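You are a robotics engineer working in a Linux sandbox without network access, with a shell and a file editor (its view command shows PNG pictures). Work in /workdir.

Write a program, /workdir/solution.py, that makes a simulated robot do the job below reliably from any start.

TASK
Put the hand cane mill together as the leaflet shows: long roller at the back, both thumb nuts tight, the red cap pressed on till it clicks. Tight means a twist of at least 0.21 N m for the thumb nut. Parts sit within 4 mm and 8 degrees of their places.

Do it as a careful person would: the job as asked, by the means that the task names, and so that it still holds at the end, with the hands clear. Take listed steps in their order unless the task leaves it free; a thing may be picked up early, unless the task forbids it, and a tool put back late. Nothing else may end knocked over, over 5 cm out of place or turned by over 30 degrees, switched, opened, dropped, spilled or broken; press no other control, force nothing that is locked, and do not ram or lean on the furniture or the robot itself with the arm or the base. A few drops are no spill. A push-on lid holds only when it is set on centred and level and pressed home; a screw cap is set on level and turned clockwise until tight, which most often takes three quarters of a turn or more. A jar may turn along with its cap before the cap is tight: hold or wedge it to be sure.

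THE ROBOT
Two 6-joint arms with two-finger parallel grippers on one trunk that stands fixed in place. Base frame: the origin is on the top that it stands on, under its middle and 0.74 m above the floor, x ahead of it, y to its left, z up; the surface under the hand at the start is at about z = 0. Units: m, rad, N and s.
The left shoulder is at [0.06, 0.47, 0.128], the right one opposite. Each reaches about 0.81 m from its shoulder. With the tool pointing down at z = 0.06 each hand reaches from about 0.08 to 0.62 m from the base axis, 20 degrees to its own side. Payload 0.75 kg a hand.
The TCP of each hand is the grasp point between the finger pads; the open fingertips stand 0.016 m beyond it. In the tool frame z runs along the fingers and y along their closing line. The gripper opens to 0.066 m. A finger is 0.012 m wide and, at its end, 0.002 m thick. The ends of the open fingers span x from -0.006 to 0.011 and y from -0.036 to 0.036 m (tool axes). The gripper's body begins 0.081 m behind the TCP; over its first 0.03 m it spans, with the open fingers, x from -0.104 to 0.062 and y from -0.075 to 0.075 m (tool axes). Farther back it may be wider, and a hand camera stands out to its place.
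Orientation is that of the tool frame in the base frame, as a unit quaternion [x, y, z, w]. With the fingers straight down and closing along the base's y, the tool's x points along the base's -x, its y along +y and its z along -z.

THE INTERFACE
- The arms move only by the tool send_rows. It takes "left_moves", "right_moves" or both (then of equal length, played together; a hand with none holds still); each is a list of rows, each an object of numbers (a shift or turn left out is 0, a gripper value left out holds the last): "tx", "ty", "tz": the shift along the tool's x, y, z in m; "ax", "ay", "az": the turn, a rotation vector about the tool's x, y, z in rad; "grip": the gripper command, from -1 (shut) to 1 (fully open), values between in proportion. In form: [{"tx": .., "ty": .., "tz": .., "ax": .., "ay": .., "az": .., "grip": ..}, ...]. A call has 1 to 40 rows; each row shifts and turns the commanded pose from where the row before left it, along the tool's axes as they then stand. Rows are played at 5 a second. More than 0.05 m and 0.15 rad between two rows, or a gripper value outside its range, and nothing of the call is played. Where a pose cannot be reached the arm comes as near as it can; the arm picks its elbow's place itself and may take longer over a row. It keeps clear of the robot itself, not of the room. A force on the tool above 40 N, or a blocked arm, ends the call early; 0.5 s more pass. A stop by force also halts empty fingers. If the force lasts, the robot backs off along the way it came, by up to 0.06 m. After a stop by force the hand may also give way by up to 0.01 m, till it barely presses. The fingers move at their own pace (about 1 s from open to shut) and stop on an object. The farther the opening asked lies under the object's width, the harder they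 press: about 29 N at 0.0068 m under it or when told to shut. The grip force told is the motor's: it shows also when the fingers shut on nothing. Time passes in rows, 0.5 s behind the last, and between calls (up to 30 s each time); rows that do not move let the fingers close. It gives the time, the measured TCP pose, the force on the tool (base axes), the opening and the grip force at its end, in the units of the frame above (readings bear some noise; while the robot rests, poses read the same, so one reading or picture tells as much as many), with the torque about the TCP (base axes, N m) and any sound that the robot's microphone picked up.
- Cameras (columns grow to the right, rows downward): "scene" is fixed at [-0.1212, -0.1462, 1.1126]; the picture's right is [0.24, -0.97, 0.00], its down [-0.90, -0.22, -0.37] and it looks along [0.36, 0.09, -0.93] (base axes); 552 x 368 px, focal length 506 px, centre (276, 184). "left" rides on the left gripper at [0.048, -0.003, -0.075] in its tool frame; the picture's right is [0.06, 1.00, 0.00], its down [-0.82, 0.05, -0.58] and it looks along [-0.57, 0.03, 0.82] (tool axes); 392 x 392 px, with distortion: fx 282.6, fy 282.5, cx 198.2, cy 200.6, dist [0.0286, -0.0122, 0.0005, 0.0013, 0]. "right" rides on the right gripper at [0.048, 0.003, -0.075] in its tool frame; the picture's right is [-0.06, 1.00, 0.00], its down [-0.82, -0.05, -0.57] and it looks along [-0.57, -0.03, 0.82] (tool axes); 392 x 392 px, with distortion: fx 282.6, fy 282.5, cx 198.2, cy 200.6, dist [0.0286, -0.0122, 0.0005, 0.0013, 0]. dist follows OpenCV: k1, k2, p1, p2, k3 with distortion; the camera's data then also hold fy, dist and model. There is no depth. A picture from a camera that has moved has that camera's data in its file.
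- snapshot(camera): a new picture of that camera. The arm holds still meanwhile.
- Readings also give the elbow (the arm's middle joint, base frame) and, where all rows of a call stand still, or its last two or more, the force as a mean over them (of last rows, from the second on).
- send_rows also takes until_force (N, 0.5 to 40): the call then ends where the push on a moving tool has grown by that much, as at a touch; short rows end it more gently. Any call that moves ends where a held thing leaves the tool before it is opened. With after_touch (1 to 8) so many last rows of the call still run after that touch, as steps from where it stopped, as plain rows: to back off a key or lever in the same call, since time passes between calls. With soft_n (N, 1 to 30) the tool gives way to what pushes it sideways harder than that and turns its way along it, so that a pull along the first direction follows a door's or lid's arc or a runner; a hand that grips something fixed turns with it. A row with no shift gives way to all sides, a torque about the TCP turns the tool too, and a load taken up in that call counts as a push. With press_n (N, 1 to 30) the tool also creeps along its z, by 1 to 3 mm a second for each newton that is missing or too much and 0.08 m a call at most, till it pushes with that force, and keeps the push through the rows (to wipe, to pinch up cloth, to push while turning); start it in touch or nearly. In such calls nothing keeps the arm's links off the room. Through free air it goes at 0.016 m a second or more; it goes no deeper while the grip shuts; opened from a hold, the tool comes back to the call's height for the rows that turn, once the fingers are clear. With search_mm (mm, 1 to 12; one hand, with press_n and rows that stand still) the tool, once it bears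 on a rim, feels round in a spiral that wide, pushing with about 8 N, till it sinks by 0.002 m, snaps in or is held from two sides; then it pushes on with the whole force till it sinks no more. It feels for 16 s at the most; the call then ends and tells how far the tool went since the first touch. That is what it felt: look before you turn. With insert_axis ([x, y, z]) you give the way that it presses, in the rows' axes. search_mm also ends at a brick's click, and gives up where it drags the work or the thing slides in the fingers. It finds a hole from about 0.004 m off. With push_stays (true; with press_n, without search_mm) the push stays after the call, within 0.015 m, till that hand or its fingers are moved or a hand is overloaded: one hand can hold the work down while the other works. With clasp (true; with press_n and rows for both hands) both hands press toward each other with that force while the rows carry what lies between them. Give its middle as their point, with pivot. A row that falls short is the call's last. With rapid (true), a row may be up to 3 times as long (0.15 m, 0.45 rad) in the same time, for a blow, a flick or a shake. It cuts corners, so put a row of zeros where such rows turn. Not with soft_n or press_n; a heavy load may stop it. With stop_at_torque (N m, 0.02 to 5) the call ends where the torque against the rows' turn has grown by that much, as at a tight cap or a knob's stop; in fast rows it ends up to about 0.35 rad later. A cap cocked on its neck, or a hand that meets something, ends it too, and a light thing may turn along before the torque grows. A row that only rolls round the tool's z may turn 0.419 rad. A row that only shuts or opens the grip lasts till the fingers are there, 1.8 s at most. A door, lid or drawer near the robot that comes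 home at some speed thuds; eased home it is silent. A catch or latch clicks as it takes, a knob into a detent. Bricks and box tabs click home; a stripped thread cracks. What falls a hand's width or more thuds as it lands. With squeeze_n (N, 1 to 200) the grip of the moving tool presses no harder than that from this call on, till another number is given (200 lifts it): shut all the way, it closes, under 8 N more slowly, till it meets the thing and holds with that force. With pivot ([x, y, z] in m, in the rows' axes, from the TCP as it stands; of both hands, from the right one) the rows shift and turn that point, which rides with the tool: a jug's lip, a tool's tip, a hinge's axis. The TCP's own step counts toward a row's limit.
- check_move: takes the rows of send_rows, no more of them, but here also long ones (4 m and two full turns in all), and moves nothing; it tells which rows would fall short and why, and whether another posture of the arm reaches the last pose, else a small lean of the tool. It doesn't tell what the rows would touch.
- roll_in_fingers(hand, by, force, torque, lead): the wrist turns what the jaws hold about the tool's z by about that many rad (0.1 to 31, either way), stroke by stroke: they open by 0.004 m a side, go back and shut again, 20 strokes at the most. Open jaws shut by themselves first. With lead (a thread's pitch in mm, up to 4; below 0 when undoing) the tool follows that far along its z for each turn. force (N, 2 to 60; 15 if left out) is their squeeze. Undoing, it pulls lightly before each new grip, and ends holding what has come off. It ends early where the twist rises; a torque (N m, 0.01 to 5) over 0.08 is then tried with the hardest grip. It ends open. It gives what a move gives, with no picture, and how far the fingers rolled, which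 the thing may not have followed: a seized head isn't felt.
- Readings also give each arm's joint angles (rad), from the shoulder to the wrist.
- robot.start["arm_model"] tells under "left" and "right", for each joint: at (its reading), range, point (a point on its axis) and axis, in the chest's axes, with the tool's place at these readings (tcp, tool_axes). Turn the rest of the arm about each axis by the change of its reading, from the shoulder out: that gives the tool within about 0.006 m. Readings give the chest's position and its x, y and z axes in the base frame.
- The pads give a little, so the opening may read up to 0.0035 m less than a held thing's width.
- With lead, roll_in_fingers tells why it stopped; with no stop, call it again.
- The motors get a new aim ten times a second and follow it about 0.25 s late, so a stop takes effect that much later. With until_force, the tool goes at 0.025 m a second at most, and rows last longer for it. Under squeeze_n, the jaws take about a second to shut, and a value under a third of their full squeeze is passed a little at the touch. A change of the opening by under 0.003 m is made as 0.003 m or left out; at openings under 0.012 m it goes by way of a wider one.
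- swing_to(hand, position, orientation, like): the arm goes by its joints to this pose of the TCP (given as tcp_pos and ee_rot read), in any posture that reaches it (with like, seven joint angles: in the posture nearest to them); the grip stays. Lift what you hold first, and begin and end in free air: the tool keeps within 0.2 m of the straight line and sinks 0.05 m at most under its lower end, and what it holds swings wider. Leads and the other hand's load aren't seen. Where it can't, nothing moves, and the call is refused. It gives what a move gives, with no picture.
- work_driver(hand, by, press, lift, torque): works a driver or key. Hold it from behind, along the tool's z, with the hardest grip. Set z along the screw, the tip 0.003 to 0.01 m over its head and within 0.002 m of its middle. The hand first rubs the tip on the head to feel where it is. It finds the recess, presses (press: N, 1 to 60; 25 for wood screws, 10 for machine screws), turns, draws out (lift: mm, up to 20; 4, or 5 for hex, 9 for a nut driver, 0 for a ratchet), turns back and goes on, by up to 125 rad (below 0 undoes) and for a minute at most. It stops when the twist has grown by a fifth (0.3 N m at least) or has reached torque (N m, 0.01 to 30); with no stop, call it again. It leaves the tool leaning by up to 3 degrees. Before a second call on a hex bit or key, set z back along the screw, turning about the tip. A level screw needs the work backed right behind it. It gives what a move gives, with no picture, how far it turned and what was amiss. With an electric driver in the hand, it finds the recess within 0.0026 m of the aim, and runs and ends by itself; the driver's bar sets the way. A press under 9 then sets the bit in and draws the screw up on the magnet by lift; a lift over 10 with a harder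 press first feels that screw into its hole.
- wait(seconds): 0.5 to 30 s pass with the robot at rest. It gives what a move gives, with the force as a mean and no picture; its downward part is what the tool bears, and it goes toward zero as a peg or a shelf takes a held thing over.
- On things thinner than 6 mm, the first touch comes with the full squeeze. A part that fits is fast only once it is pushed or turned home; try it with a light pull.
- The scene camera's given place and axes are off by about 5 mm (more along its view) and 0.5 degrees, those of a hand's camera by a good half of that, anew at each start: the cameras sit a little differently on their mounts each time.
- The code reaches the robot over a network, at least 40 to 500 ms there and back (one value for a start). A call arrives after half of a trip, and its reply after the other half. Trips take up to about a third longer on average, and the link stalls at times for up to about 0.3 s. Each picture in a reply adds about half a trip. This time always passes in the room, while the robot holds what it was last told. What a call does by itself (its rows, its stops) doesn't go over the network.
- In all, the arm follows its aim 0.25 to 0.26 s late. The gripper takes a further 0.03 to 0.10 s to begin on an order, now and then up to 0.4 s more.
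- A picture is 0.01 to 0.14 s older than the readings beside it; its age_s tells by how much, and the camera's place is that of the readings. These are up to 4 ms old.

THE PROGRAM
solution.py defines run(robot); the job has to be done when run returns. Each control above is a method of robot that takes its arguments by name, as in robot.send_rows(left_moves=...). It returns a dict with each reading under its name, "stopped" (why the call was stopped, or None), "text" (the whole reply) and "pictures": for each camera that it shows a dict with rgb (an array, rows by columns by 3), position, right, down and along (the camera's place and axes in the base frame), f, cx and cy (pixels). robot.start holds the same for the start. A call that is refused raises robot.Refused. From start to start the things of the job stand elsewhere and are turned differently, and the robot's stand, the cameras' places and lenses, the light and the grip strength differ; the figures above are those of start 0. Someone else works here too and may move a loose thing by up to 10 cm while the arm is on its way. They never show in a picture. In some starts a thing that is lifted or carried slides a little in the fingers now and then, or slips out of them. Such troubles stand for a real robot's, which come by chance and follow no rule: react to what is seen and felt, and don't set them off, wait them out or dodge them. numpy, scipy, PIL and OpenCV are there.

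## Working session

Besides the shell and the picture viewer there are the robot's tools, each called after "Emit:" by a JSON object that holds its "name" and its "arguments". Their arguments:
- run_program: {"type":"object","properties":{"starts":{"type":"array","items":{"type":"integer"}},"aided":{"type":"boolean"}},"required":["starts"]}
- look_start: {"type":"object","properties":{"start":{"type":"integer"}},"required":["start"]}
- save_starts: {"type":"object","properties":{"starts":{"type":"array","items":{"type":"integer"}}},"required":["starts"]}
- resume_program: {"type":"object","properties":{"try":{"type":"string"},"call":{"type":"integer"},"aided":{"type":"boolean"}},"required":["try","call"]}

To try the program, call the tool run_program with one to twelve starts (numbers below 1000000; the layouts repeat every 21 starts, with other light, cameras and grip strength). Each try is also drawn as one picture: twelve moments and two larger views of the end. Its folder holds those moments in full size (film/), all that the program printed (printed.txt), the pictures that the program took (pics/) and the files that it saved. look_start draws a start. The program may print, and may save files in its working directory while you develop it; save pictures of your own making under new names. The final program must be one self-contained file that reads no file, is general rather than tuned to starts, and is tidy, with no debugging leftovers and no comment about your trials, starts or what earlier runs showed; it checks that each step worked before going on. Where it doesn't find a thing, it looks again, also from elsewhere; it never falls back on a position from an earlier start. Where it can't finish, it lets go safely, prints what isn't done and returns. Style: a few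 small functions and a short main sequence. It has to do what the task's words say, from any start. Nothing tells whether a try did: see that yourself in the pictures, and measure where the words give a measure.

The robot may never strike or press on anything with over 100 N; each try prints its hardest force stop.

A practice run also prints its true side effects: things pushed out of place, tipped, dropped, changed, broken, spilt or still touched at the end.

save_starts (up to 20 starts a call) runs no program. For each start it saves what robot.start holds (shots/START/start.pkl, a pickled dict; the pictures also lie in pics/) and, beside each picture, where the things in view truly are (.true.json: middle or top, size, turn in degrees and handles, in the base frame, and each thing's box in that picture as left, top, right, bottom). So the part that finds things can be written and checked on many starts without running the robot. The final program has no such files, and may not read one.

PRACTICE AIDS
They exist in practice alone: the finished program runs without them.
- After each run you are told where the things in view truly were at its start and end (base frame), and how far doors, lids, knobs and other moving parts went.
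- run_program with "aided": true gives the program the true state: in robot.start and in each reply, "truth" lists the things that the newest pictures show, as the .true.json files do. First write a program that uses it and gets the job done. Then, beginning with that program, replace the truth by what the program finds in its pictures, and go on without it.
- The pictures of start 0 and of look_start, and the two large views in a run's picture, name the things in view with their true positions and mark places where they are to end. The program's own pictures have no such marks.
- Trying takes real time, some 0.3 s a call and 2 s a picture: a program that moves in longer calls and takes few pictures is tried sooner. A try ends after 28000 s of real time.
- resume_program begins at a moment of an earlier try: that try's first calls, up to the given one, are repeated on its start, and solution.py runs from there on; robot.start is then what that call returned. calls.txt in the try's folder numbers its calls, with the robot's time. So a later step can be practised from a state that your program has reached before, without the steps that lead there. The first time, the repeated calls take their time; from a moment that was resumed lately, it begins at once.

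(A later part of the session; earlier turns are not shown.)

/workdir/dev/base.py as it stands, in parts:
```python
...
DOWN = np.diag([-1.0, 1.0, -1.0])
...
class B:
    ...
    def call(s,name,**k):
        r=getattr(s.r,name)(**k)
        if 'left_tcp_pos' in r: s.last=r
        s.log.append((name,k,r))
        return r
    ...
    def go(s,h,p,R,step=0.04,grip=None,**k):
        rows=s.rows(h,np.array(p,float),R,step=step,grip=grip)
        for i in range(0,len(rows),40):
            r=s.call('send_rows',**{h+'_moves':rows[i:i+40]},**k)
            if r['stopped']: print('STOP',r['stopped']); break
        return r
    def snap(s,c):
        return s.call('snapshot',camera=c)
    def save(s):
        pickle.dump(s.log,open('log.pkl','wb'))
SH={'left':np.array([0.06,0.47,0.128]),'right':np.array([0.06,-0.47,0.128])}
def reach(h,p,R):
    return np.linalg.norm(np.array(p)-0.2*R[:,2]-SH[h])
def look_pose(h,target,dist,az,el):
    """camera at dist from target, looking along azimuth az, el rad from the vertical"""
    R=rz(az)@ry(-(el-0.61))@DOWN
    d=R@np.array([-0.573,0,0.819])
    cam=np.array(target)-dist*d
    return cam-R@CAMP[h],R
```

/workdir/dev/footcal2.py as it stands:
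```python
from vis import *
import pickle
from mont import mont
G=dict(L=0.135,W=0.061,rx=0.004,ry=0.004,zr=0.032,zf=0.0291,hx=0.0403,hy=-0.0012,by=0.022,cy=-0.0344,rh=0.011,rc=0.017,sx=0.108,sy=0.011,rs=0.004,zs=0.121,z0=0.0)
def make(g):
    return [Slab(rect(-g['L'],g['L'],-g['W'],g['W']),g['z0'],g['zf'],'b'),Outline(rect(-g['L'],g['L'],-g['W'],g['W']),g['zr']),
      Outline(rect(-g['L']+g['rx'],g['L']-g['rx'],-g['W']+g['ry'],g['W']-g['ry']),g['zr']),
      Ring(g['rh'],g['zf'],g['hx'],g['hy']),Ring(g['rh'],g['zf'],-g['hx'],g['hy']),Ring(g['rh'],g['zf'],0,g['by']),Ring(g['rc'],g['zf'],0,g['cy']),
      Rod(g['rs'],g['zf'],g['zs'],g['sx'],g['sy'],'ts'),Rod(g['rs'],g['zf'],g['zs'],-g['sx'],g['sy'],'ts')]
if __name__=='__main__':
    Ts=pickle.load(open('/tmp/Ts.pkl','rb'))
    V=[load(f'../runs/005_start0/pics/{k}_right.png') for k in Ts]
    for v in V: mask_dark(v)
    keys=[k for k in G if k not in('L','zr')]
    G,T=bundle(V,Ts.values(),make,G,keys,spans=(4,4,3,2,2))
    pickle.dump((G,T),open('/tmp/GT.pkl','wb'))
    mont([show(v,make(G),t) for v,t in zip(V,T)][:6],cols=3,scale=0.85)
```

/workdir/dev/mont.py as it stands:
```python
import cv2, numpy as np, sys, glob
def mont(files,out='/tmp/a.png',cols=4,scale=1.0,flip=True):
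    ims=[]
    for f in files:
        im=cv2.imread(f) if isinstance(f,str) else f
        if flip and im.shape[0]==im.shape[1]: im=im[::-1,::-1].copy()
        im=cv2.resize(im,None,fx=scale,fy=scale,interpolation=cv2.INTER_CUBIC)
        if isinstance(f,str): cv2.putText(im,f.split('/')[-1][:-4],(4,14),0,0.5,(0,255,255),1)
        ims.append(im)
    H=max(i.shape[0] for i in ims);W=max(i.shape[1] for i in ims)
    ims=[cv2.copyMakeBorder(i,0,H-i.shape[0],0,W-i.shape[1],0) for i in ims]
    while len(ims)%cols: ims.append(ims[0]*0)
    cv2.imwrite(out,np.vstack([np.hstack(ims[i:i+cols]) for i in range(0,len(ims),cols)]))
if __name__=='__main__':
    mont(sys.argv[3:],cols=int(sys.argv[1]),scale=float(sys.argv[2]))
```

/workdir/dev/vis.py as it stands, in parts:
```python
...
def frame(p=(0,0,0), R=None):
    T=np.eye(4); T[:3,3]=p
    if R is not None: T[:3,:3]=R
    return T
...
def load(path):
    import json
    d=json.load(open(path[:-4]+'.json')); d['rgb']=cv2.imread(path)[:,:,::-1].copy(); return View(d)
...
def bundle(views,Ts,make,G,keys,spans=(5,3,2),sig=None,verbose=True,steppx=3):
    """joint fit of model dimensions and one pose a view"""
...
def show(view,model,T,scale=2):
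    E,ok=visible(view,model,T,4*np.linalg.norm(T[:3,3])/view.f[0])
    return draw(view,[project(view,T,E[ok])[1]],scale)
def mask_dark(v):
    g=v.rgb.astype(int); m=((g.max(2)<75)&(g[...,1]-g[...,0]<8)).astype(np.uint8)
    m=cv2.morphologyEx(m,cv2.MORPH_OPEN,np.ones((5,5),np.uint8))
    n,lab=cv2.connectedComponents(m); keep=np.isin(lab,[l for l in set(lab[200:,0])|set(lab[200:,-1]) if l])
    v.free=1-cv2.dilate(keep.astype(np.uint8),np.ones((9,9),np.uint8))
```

View /tmp/a.png

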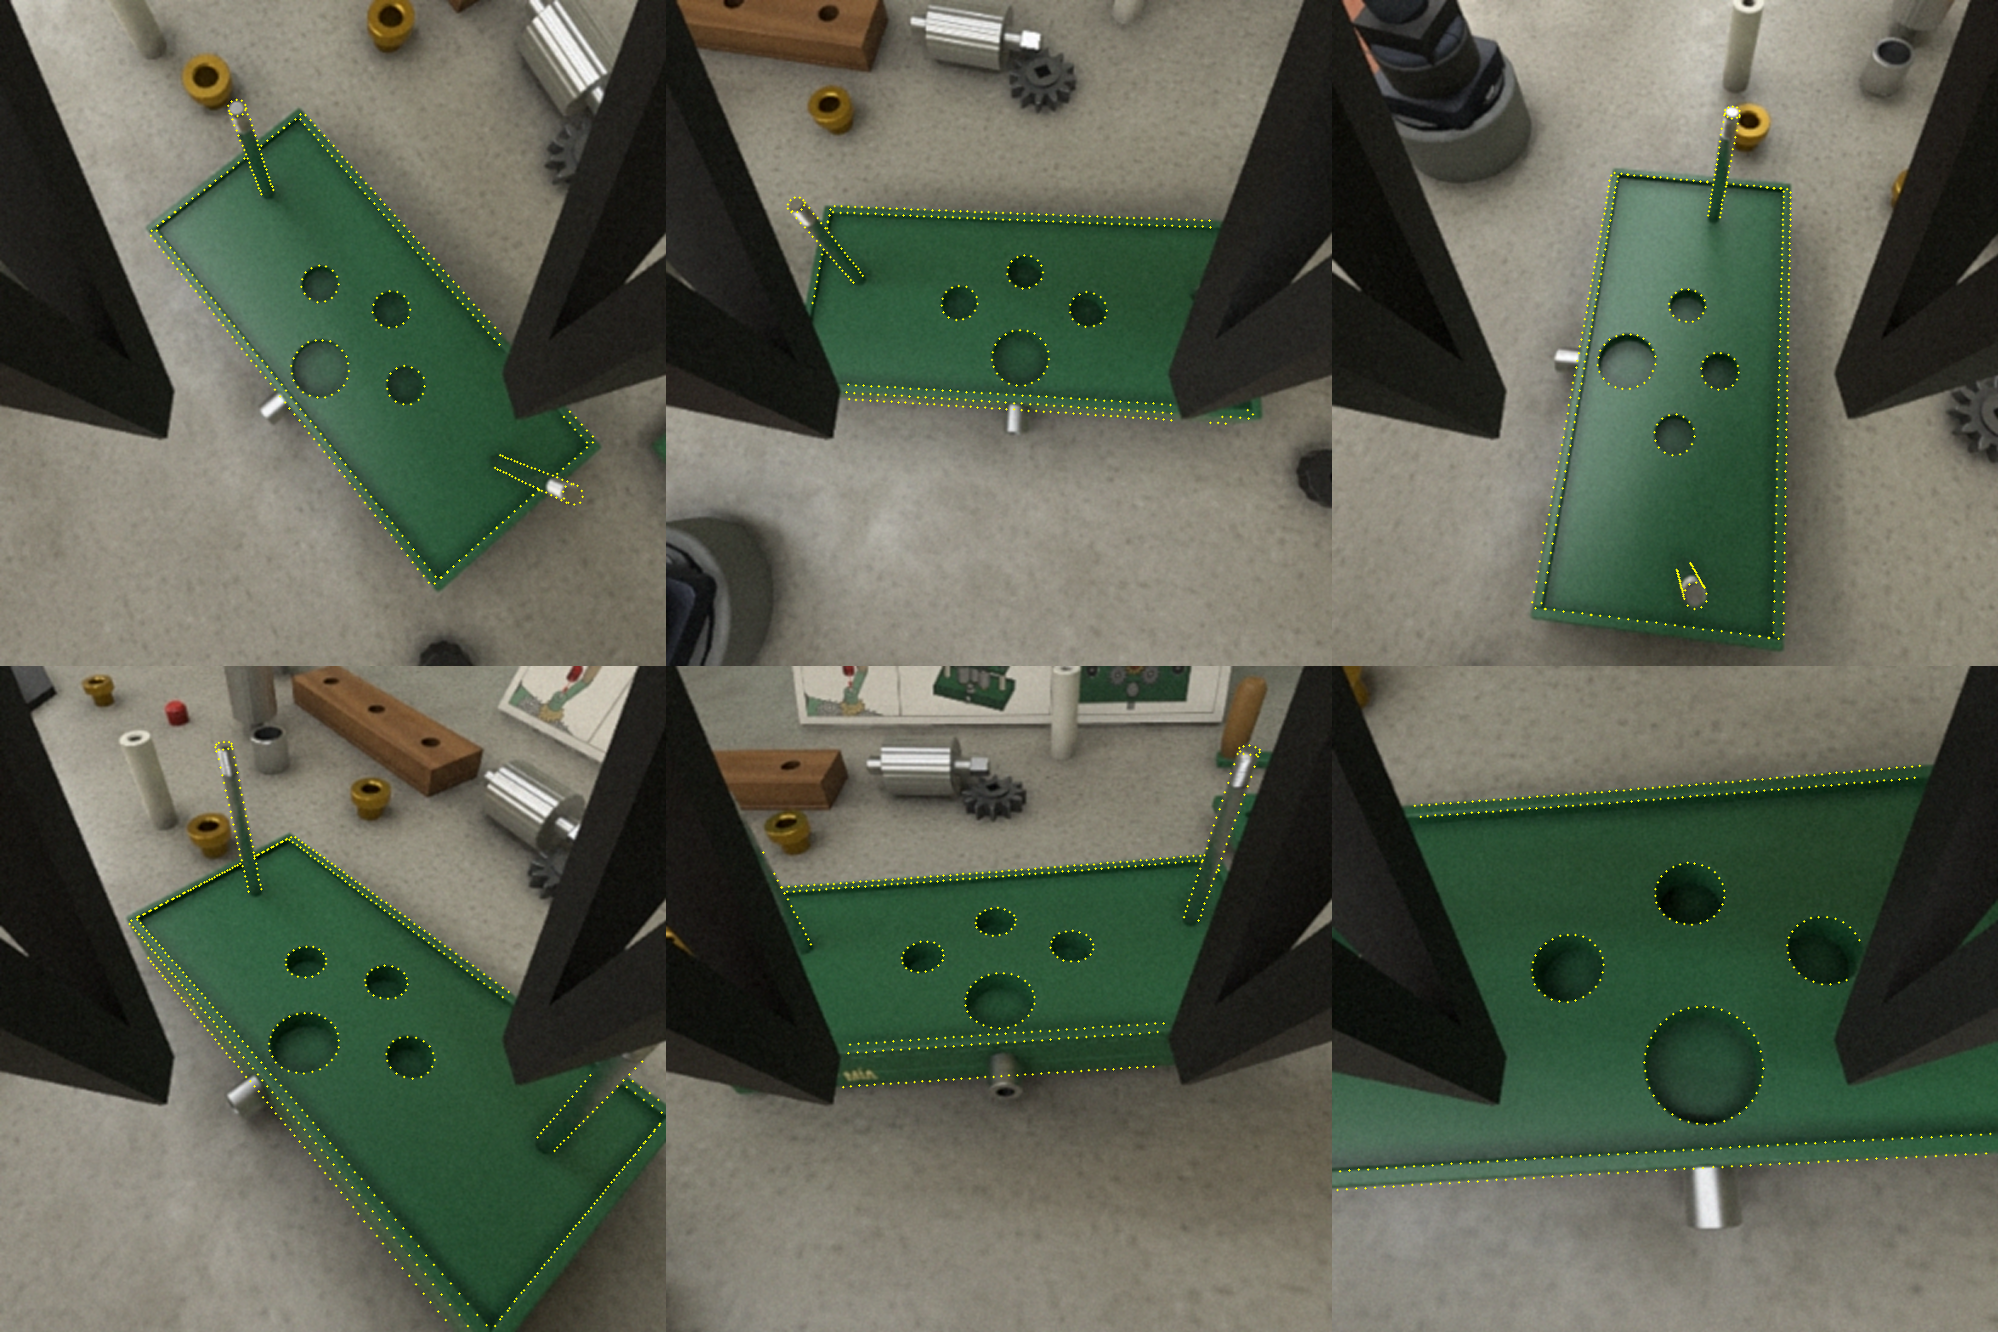

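```bash
cd /workdir/dev; cat > footcal3.py <<'E'
from footcal2 import *
G,T=pickle.load(open('/tmp/GT.pkl','rb'))
Ts=pickle.load(open('/tmp/Ts.pkl','rb'))
V=[load(f'../runs/005_start0/pics/{k}_right.png') for k in Ts]
for v in V: mask_dark(v)
s=0.966
for k in G: G[k]*=s
G['L']=0.135;G['rx']=0.0045;dz=0.121-G['zs']
for k in ('zr','zf','zs','z0'): G[k]+=dz
T2=[]
for t in T:
    t=t.copy(); t[:3,3]*=s; T2.append(t@frame([0,0,-dz]))
keys=[k for k in G if k not in('L','zs')]
G,T=bundle(V,T2,make,G,keys,spans=(2,2,2,2))
pickle.dump((G,T),open('/tmp/GT2.pkl','wb'))
mont([show(v,make(G),t) for v,t in zip(V,T)][3:9],cols=3,scale=0.85)
E
python3 footcal3.py | tail -1 | sed 's/np.float64//g'
```

```text
2 med 0.178 {'W': (61.1), 'rx': (4.78), 'ry': (4.67), 'zr': (34.92), 'zf': (30.18), 'hx': (39.87), 'hy': (-0.36), 'by': (22.7), 'cy': (-32.99), 'rh': (11.25), 'rc': (17.1), 'sx': (105.33), 'sy': (11.35), 'rs': (3.81), 'z0': (4.38)}
```

View /tmp/a.png

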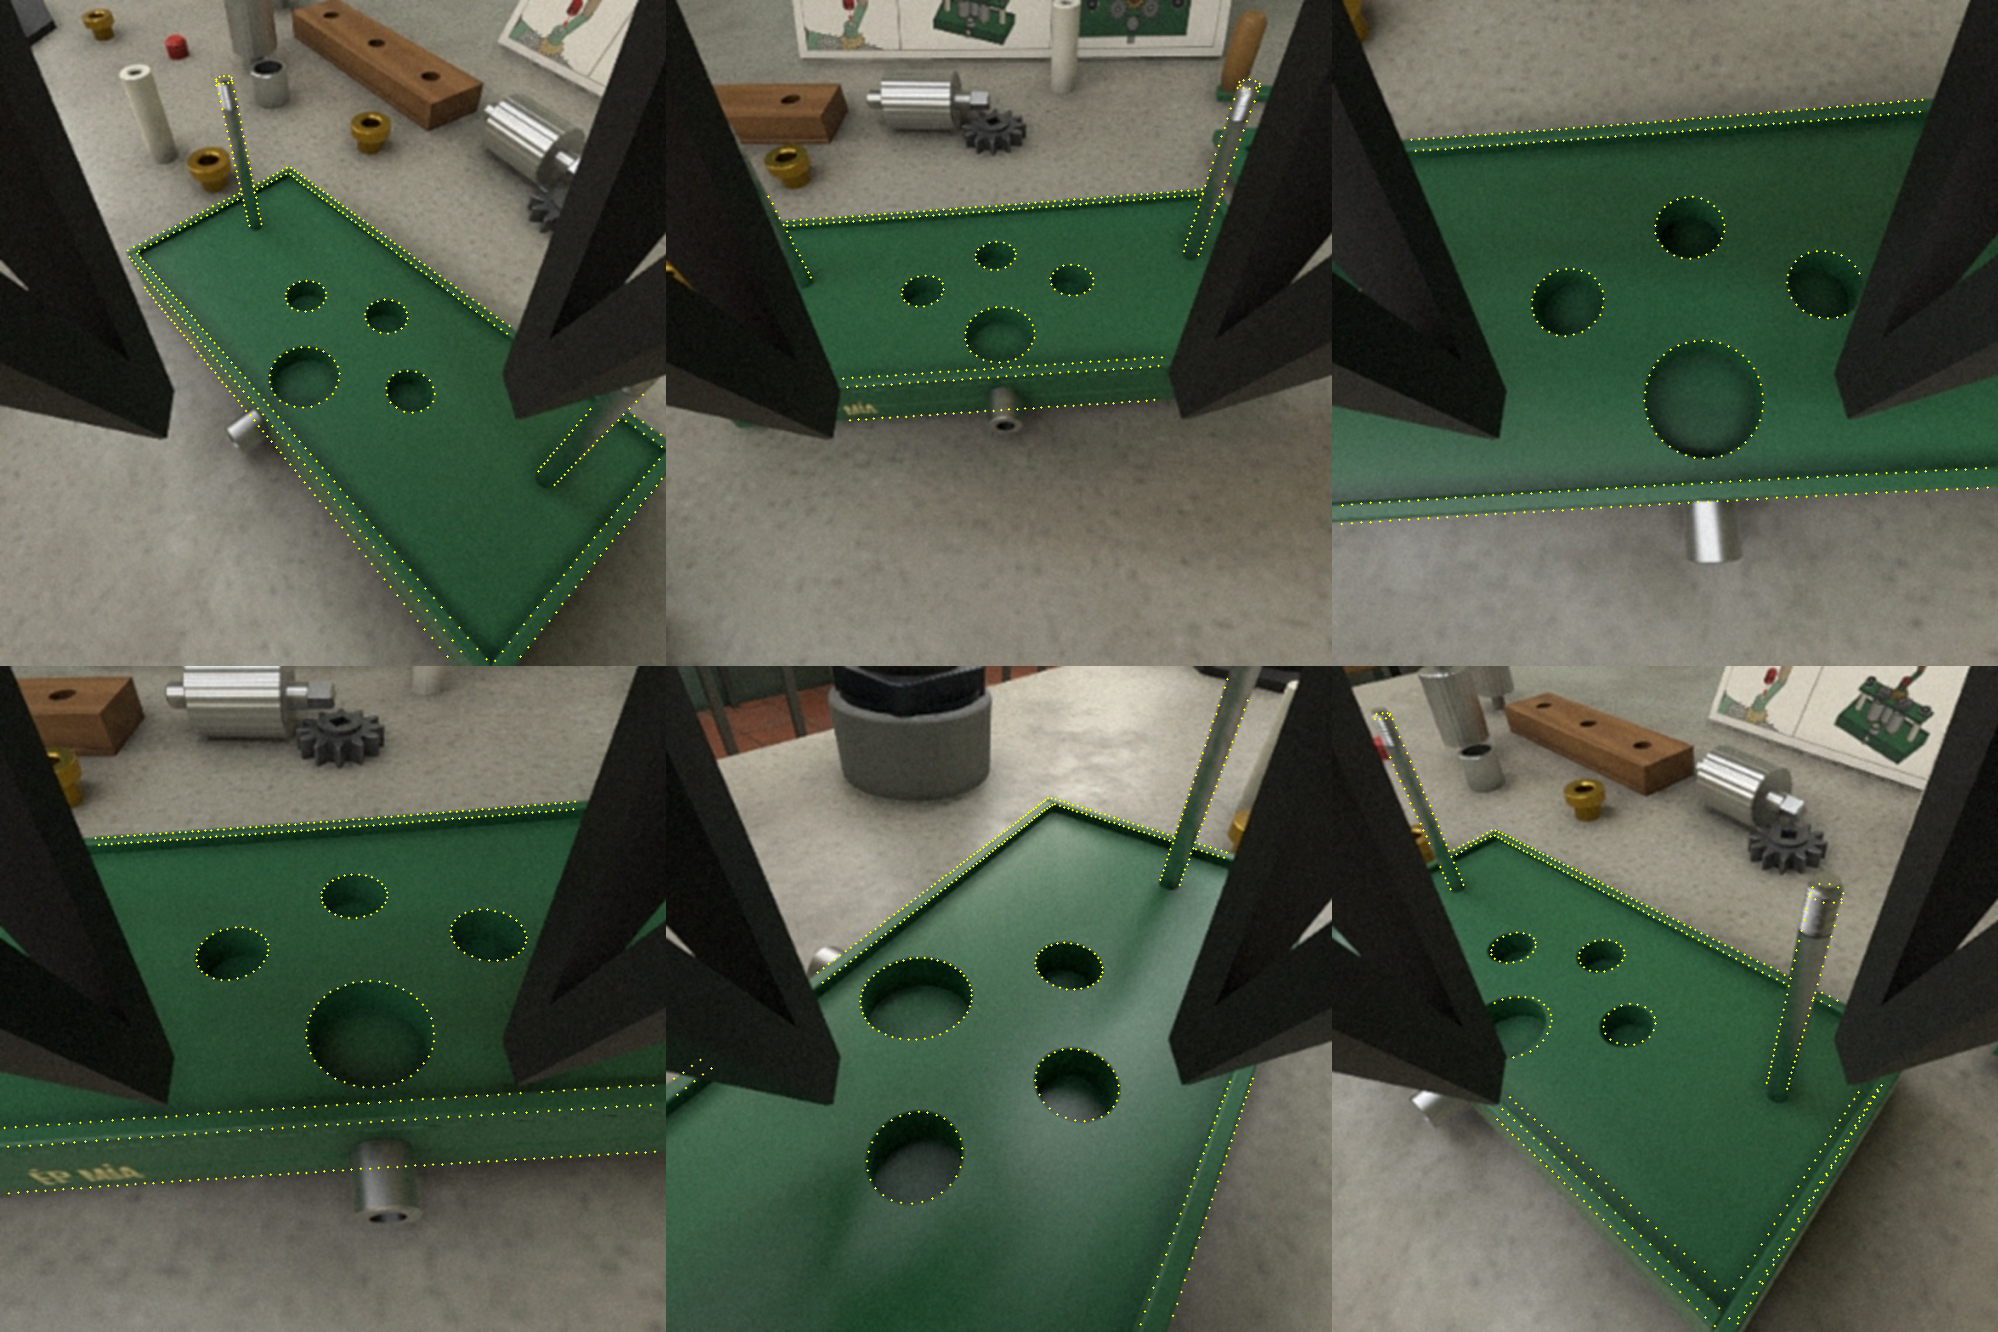

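```bash
cd /workdir; cat > solution.py <<'E'
import sys; sys.path.insert(0,'/workdir/dev')
from base import *
def run(robot):
    b=B(robot); b.log.append(('start',{},robot.start))
    f=[t for t in robot.start['truth'] if t['name']=='mill foot'][0]
    c=np.array([*f['centre'][:2],0.03])
    rng=np.random.default_rng(1)
    park={'left':[0.3,0.45,0.3],'right':[0.3,-0.45,0.3]}
    for h in park: b.go(h,park[h],DOWN)
    for h in ('left','right'):
        az0=np.arctan2(c[1]-SH[h][1],c[0]-SH[h][0]); n=0
        while n<22:
            p,R=look_pose(h,c+[*rng.uniform(-.03,.03,2),0],rng.uniform(0.2,0.4),az0+rng.uniform(-1.5,1.5),rng.uniform(0.2,1.1))
            if reach(h,p,R)>0.59 or p[2]<0.19 or np.hypot(p[0],p[1])<0.17: continue
            r=b.go(h,p,R); b.snap(h); n+=1
        # small steps
        p,R=look_pose(h,c,0.24,az0,0.61); p[2]=0.17
        while reach(h,p,R)>0.56: p[:2]-=0.01*np.array([np.cos(az0),np.sin(az0)])
        r=b.call('swing_to',hand=h,position=list(map(float,p)),orientation=list(map(float,Rot.from_matrix(R).as_quat())))
        print(r['text'],p)
        b.snap(h)
        if h=='right':
          for ax in ('tx','ty','tz'):
            for k,s in enumerate([1]*6+[-1]*12+[1]*6):
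                b.call('send_rows',**{h+'_moves':[{ax:0.002*s}]})
                if k%3==2: b.snap(h)
        b.go(h,park[h],DOWN)
    b.save()
E
```

```text
(no output)
```

Emit:
{"name": "run_program", "arguments": {"starts": [2,10,4,12], "aided": true}}

```text
start 2: the program ran to its end; ended at 205 s after 192 calls; force stops 0; side effects: none; picture: runs/006_start2/film.png
truly, at the start (base frame, m): mill foot middle [0.266, 0.056, 0.061], turned -94.0 degrees; bush middle [0.398, -0.049, 0.011], turned -22.0 degrees; long roller middle [0.47, 0.342, 0.07], turned 164.0 degrees; drive gear middle [0.277, -0.279, 0.012], turned 80.0 degrees; bush middle [0.287, 0.333, 0.011], turned -63.0 degrees; short roller middle [0.554, 0.37, 0.052], turned 95.0 degrees; gear middle [0.033, -0.114, 0.008], turned 13.0 degrees; bush middle [0.173, 0.396, 0.011], turned -124.0 degrees; short roller middle [0.219, 0.252, 0.052], turned -6.0 degrees; gear middle [0.257, -0.467, 0.008], turned -113.0 degrees; spacer middle [0.139, 0.164, 0.034], turned 12.0 degrees; spacer middle [0.236, 0.304, 0.034], turned 5.0 degrees; strainer cup middle [0.427, 0.075, 0.015], turned 86.0 degrees; bearing plate middle [0.391, -0.329, 0.018], turned -94.0 degrees; crank middle [0.249, -0.343, 0.032], turned 176.0 degrees; thumb nut middle [0.349, -0.157, 0.008], turned -8.0 degrees
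truly, at the end (base frame, m): mill foot middle [0.266, 0.056, 0.061], turned -94.0 degrees; bush middle [0.398, -0.049, 0.011], turned -22.0 degrees; long roller middle [0.47, 0.342, 0.07], turned 164.0 degrees; drive gear middle [0.277, -0.279, 0.012], turned 80.0 degrees; bush middle [0.287, 0.333, 0.011], turned -63.0 degrees; short roller middle [0.554, 0.37, 0.052], turned 95.0 degrees; gear middle [0.033, -0.114, 0.008], turned 13.0 degrees; bush middle [0.173, 0.396, 0.011], turned -124.0 degrees; short roller middle [0.219, 0.252, 0.052], turned -6.0 degrees; gear middle [0.257, -0.467, 0.008], turned -113.0 degrees; spacer middle [0.139, 0.164, 0.034], turned 12.0 degrees; spacer middle [0.236, 0.304, 0.034], turned 5.0 degrees; strainer cup middle [0.427, 0.075, 0.015], turned 86.0 degrees; bearing plate middle [0.391, -0.329, 0.018], turned -94.0 degrees; crank middle [0.249, -0.343, 0.032], turned 176.0 degrees; thumb nut middle [0.349, -0.157, 0.008], turned -8.0 degrees
time_s: 72.4
left_tcp_pos: [0.2304, 0.1382, 0.1613]
left_ee_rot: [0.526, 0.85, 0.008, -0.011]
left_contact_force: [2.4, -5.6, 0.2]
left_torque: [0.15, 0.0, -0.02]
left_grip_width: 0.0661
left_grip_force: 0.1
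left_joint angles: [1.098, 0.086, 0.0, 1.691, -0.002, 1.395, -0.01]
left_elbow: [0.0988, 0.3949, 0.4218]
right_tcp_pos: [0.2985, -0.4526, 0.2978]
right_ee_rot: [0.002, 1.0, 0.009, 0.0]
right_contact_force: [0.6, -0.3, 0.0]
right_torque: [0.0, -0.01, 0.04]
right_grip_width: 0.0661
right_grip_force: 0.1
right_joint angles: [0.058, -0.372, 0.0, 1.712, 0.019, 1.799, 0.065]
right_elbow: [0.007, -0.473, 0.429]
chest position: [0.0001, -0.0002, 0.128]
chest axes: [[1.0, 0.0, 0.0], [0.0, 1.0, 0.0], [0.0, 0.0, 1.0]] [0.22880626 0.13748286 0.17      ]
time_s: 128.6
left_tcp_pos: [0.2973, 0.4535, 0.2994]
left_ee_rot: [0.0, 1.0, -0.012, -0.001]
left_contact_force: [-0.9, -0.2, -0.6]
left_torque: [-0.01, -0.04, 0.01]
left_grip_width: 0.0661
left_grip_force: 0.1
left_joint angles: [0.049, -0.372, 0.0, 1.709, 0.026, 1.806, 0.054]
left_elbow: [0.006, 0.473, 0.4289]
right_tcp_pos: [0.2345, -0.0274, 0.1541]
right_ee_rot: [-0.563, 0.826, -0.011, -0.017]
right_contact_force: [2.9, 8.2, 1.4]
right_torque: [-0.15, 0.07, 0.02]
right_grip_width: 0.0661
right_grip_force: 0.1
right_joint angles: [1.194, 0.45, 0.0, 1.182, 0.002, 1.55, -0.003]
right_elbow: [0.128, -0.299, 0.372]
chest position: [0.0001, -0.0002, 0.128]
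chest axes: [[1.0, 0.0, 0.0], [0.0, 1.0, 0.0], [0.0, 0.0, 1.0]] [ 0.23614849 -0.0284495   0.17      ]

start 10: the program ran to its end; ended at 191 s after 192 calls; force stops 0; side effects: none; picture: runs/006_start10/film.png
truly, at the start (base frame, m): mill foot middle [0.209, 0.06, 0.061], turned -87.0 degrees; bush middle [0.334, 0.152, 0.011], turned -72.0 degrees; long roller middle [0.51, 0.429, 0.022], turned -110.0 degrees; drive gear middle [0.115, -0.242, 0.012], turned -118.0 degrees; bush middle [0.415, 0.089, 0.011], turned 112.0 degrees; short roller middle [0.617, 0.448, 0.022], turned -93.0 degrees; gear middle [0.384, 0.013, 0.008], turned -66.0 degrees; bush middle [0.289, 0.275, 0.011], turned -82.0 degrees; short roller middle [0.42, 0.247, 0.052], turned -13.0 degrees; gear middle [0.379, -0.383, 0.008], turned -30.0 degrees; spacer middle [0.275, 0.443, 0.034], turned 9.0 degrees; spacer middle [0.182, 0.29, 0.034], turned 165.0 degrees; strainer cup middle [0.053, 0.29, 0.015], turned 94.0 degrees; bearing plate middle [0.403, -0.204, 0.018], turned -89.0 degrees; crank middle [0.205, -0.367, 0.032], turned 145.0 degrees; thumb nut middle [0.254, -0.153, 0.008], turned -51.0 degrees
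truly, at the end (base frame, m): mill foot middle [0.209, 0.06, 0.061], turned -87.0 degrees; bush middle [0.334, 0.152, 0.011], turned -72.0 degrees; long roller middle [0.51, 0.429, 0.022], turned -110.0 degrees; drive gear middle [0.115, -0.242, 0.012], turned -118.0 degrees; bush middle [0.415, 0.089, 0.011], turned 112.0 degrees; short roller middle [0.617, 0.448, 0.022], turned -93.0 degrees; gear middle [0.384, 0.013, 0.008], turned -66.0 degrees; bush middle [0.289, 0.275, 0.011], turned -82.0 degrees; short roller middle [0.42, 0.247, 0.052], turned -13.0 degrees; gear middle [0.379, -0.383, 0.008], turned -30.0 degrees; spacer middle [0.275, 0.443, 0.034], turned 9.0 degrees; spacer middle [0.182, 0.29, 0.034], turned 165.0 degrees; strainer cup middle [0.053, 0.29, 0.015], turned 94.0 degrees; bearing plate middle [0.403, -0.204, 0.018], turned -89.0 degrees; crank middle [0.205, -0.367, 0.032], turned 145.0 degrees; thumb nut middle [0.254, -0.153, 0.008], turned -51.0 degrees
time_s: 69.6
left_tcp_pos: [0.1808, 0.1449, 0.1618]
left_ee_rot: [0.574, 0.819, 0.005, -0.013]
left_contact_force: [2.0, -4.3, 0.9]
left_torque: [0.15, 0.06, 0.01]
left_grip_width: 0.066
left_grip_force: 0.1
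left_joint angles: [1.211, 0.002, 0.0, 1.792, 0.007, 1.377, -0.012]
left_elbow: [0.0811, 0.414, 0.4281]
right_tcp_pos: [0.3002, -0.4517, 0.2952]
right_ee_rot: [0.001, 1.0, 0.009, -0.002]
right_contact_force: [0.4, -0.9, -0.2]
right_torque: [0.01, -0.02, 0.01]
right_grip_width: 0.066
right_grip_force: 0.0
right_joint angles: [0.063, -0.367, 0.0, 1.717, 0.017, 1.792, 0.066]
right_elbow: [0.008, -0.4731, 0.4291]
chest position: [-0.0001, 0.0001, 0.128]
chest axes: [[1.0, 0.0, 0.0], [0.0, 1.0, 0.0], [0.0, 0.0, 1.0]] [0.18124322 0.14516097 0.17      ]
time_s: 117.3
left_tcp_pos: [0.2979, 0.4534, 0.2998]
left_ee_rot: [0.0, 1.0, -0.011, 0.003]
left_contact_force: [-0.1, 0.1, -0.4]
left_torque: [-0.02, -0.03, 0.0]
left_grip_width: 0.066
left_grip_force: 0.1
left_joint angles: [0.051, -0.375, 0.0, 1.709, 0.023, 1.801, 0.056]
left_elbow: [0.006, 0.4731, 0.4291]
right_tcp_pos: [0.1859, -0.0312, 0.1631]
right_ee_rot: [-0.606, 0.795, -0.008, -0.009]
right_contact_force: [-1.8, -6.1, -1.3]
right_torque: [-0.1, -0.01, 0.0]
right_grip_width: 0.066
right_grip_force: 0.1
right_joint angles: [1.292, 0.363, 0.0, 1.288, -0.002, 1.515, -0.012]
right_elbow: [0.105, -0.314, 0.3871]
chest position: [-0.0001, 0.0001, 0.128]
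chest axes: [[1.0, 0.0, 0.0], [0.0, 1.0, 0.0], [0.0, 0.0, 1.0]] [ 0.18766032 -0.02699108  0.17      ]

start 4: the program ran to its end; ended at 179 s after 192 calls; force stops 0; side effects: none; picture: runs/006_start4/film.png
truly, at the start (base frame, m): mill foot middle [0.27, -0.034, 0.061], turned -96.0 degrees; bush middle [0.057, 0.221, 0.011], turned -6.0 degrees; long roller middle [0.529, 0.205, 0.07], turned 50.0 degrees; drive gear middle [0.48, -0.389, 0.012], turned -10.0 degrees; bush middle [0.395, 0.409, 0.011], turned -79.0 degrees; short roller middle [0.534, 0.288, 0.052], turned -133.0 degrees; gear middle [0.239, -0.231, 0.008], turned -106.0 degrees; bush middle [0.119, 0.348, 0.011], turned -15.0 degrees; short roller middle [0.451, 0.055, 0.052], turned -141.0 degrees; spacer middle [0.486, -0.004, 0.034], turned 99.0 degrees; spacer middle [0.439, -0.015, 0.034], turned 159.0 degrees; strainer cup middle [0.269, 0.402, 0.015], turned 18.0 degrees; bearing plate middle [0.398, -0.402, 0.018], turned -92.0 degrees; crank middle [0.413, -0.14, 0.032], turned 79.0 degrees; thumb nut middle [0.133, -0.254, 0.008], turned 13.0 degrees; thumb nut middle [0.193, -0.326, 0.008], turned -30.0 degrees
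truly, at the end (base frame, m): mill foot middle [0.27, -0.034, 0.061], turned -96.0 degrees; bush middle [0.057, 0.221, 0.011], turned -6.0 degrees; long roller middle [0.529, 0.205, 0.07], turned 50.0 degrees; drive gear middle [0.48, -0.389, 0.012], turned -10.0 degrees; bush middle [0.395, 0.409, 0.011], turned -79.0 degrees; short roller middle [0.534, 0.288, 0.052], turned -133.0 degrees; gear middle [0.239, -0.231, 0.008], turned -106.0 degrees; bush middle [0.119, 0.348, 0.011], turned -15.0 degrees; short roller middle [0.451, 0.055, 0.052], turned -141.0 degrees; gear middle [0.233, -0.491, 0.008], turned 28.0 degrees; spacer middle [0.486, -0.004, 0.034], turned 99.0 degrees; spacer middle [0.439, -0.015, 0.034], turned 159.0 degrees; strainer cup middle [0.269, 0.402, 0.015], turned 18.0 degrees; bearing plate middle [0.398, -0.402, 0.018], turned -92.0 degrees; crank middle [0.413, -0.14, 0.032], turned 79.0 degrees; thumb nut middle [0.133, -0.254, 0.008], turned 13.0 degrees
time_s: 50.7
left_tcp_pos: [0.2385, 0.0508, 0.1669]
left_ee_rot: [0.556, 0.831, 0.005, -0.005]
left_contact_force: [-0.4, 0.0, 2.1]
left_torque: [0.13, -0.06, 0.01]
left_grip_width: 0.0659
left_grip_force: 0.0
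left_joint angles: [1.169, 0.351, 0.0, 1.293, -0.003, 1.511, -0.012]
left_elbow: [0.1219, 0.3239, 0.3891]
right_tcp_pos: [0.2968, -0.4528, 0.2965]
right_ee_rot: [0.002, 1.0, 0.007, -0.001]
right_contact_force: [0.2, 0.0, 0.1]
right_torque: [-0.01, -0.04, 0.01]
right_grip_width: 0.0659
right_grip_force: 0.1
right_joint angles: [0.061, -0.377, 0.0, 1.721, 0.016, 1.798, 0.066]
right_elbow: [0.005, -0.4729, 0.4289]
chest position: [-0.0, 0.0, 0.1281]
chest axes: [[1.0, 0.0, 0.0], [0.0, 1.0, 0.0], [0.0, 0.0, 1.0]] [0.23833846 0.04978769 0.17      ]
time_s: 107.8
left_tcp_pos: [0.2961, 0.4519, 0.2938]
left_ee_rot: [0.001, 1.0, -0.005, -0.006]
left_contact_force: [0.0, 0.3, 0.2]
left_torque: [0.03, -0.02, 0.02]
left_grip_width: 0.0659
left_grip_force: 0.1
left_joint angles: [0.068, -0.372, 0.0, 1.728, 0.012, 1.799, 0.068]
left_elbow: [0.006, 0.474, 0.4289]
right_tcp_pos: [0.2329, -0.1166, 0.1678]
right_ee_rot: [-0.53, 0.848, 0.0, -0.004]
right_contact_force: [0.2, 0.3, 1.3]
right_torque: [-0.07, 0.07, -0.03]
right_grip_width: 0.0659
right_grip_force: 0.1
right_joint angles: [1.114, 0.134, 0.0, 1.602, 0.003, 1.412, -0.005]
right_elbow: [0.1039, -0.3811, 0.417]
chest position: [-0.0, 0.0, 0.1281]
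chest axes: [[1.0, 0.0, 0.0], [0.0, 1.0, 0.0], [0.0, 0.0, 1.0]] [ 0.23385653 -0.11595413  0.17      ]

start 12: the program ran to its end; ended at 174 s after 192 calls; force stops 0; side effects: none; picture: runs/006_start12/film.png
truly, at the start (base frame, m): mill foot middle [0.208, 0.029, 0.061], turned -86.0 degrees; bush middle [0.341, 0.159, 0.011], turned -161.0 degrees; long roller middle [0.532, 0.371, 0.07], turned 20.0 degrees; drive gear middle [0.303, -0.182, 0.012], turned 52.0 degrees; bush middle [0.215, 0.281, 0.011], turned -150.0 degrees; short roller middle [0.411, 0.504, 0.052], turned 128.0 degrees; gear middle [0.457, -0.054, 0.008], turned -122.0 degrees; bush middle [0.491, 0.437, 0.011], turned 105.0 degrees; short roller middle [0.404, 0.238, 0.059], turned -87.0 degrees; gear middle [0.142, -0.327, 0.008], turned -58.0 degrees; spacer middle [0.456, 0.043, 0.034], turned -179.0 degrees; spacer middle [0.349, -0.046, 0.034], turned 53.0 degrees; strainer cup middle [0.109, 0.262, 0.015], turned -22.0 degrees; bearing plate middle [0.405, -0.26, 0.018], turned -79.0 degrees; crank middle [0.218, -0.408, 0.032], turned 81.0 degrees; thumb nut middle [0.226, -0.165, 0.008], turned 51.0 degrees
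truly, at the end (base frame, m): mill foot middle [0.208, 0.029, 0.061], turned -86.0 degrees; bush middle [0.341, 0.159, 0.011], turned -161.0 degrees; long roller middle [0.532, 0.371, 0.07], turned 20.0 degrees; drive gear middle [0.303, -0.182, 0.012], turned 52.0 degrees; bush middle [0.215, 0.281, 0.011], turned -150.0 degrees; short roller middle [0.411, 0.504, 0.052], turned 128.0 degrees; gear middle [0.457, -0.054, 0.008], turned -122.0 degrees; bush middle [0.491, 0.437, 0.011], turned 105.0 degrees; short roller middle [0.404, 0.238, 0.059], turned -87.0 degrees; gear middle [0.142, -0.327, 0.008], turned -58.0 degrees; spacer middle [0.456, 0.043, 0.034], turned -179.0 degrees; spacer middle [0.349, -0.046, 0.034], turned 53.0 degrees; strainer cup middle [0.109, 0.262, 0.015], turned -22.0 degrees; bearing plate middle [0.405, -0.26, 0.018], turned -79.0 degrees; crank middle [0.218, -0.408, 0.032], turned 81.0 degrees; thumb nut middle [0.226, -0.165, 0.008], turned 51.0 degrees
time_s: 60.1
left_tcp_pos: [0.184, 0.1152, 0.1602]
left_ee_rot: [0.585, 0.811, 0.01, -0.01]
left_contact_force: [2.5, -5.8, 0.8]
left_torque: [0.08, 0.0, 0.0]
left_grip_width: 0.0659
left_grip_force: 0.1
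left_joint angles: [1.237, 0.096, 0.0, 1.681, -0.007, 1.396, -0.01]
left_elbow: [0.089, 0.387, 0.421]
right_tcp_pos: [0.3, -0.45, 0.2993]
right_ee_rot: [-0.002, 1.0, -0.001, 0.001]
right_contact_force: [0.1, 0.7, 0.1]
right_torque: [0.0, 0.0, 0.0]
right_grip_width: 0.0659
right_grip_force: 0.0
right_joint angles: [0.086, -0.363, 0.0, 1.7, -0.002, 1.805, 0.082]
right_elbow: [0.0089, -0.474, 0.43]
chest position: [-0.0002, -0.0, 0.1282]
chest axes: [[1.0, 0.0, 0.0], [0.0, 1.0, 0.0], [0.0, 0.0, 1.0]] [0.18236226 0.1148227  0.17      ]
time_s: 108.0
left_tcp_pos: [0.2963, 0.453, 0.2969]
left_ee_rot: [0.0, 1.0, -0.012, -0.002]
left_contact_force: [-0.1, -0.3, 0.2]
left_torque: [-0.01, -0.03, 0.01]
left_grip_width: 0.0659
left_grip_force: 0.2
left_joint angles: [0.051, -0.377, 0.0, 1.721, 0.026, 1.799, 0.058]
left_elbow: [0.005, 0.473, 0.4292]
right_tcp_pos: [0.1863, -0.058, 0.1564]
right_ee_rot: [-0.6, 0.8, -0.013, -0.013]
right_contact_force: [2.2, 5.8, 0.8]
right_torque: [-0.19, 0.01, 0.01]
right_grip_width: 0.0659
right_grip_force: 0.1
right_joint angles: [1.276, 0.284, 0.0, 1.429, -0.005, 1.464, -0.012]
right_elbow: [0.1011, -0.335, 0.3992]
chest position: [-0.0002, -0.0, 0.1282]
chest axes: [[1.0, 0.0, 0.0], [0.0, 1.0, 0.0], [0.0, 0.0, 1.0]] [ 0.18542115 -0.05767771  0.17      ]
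```

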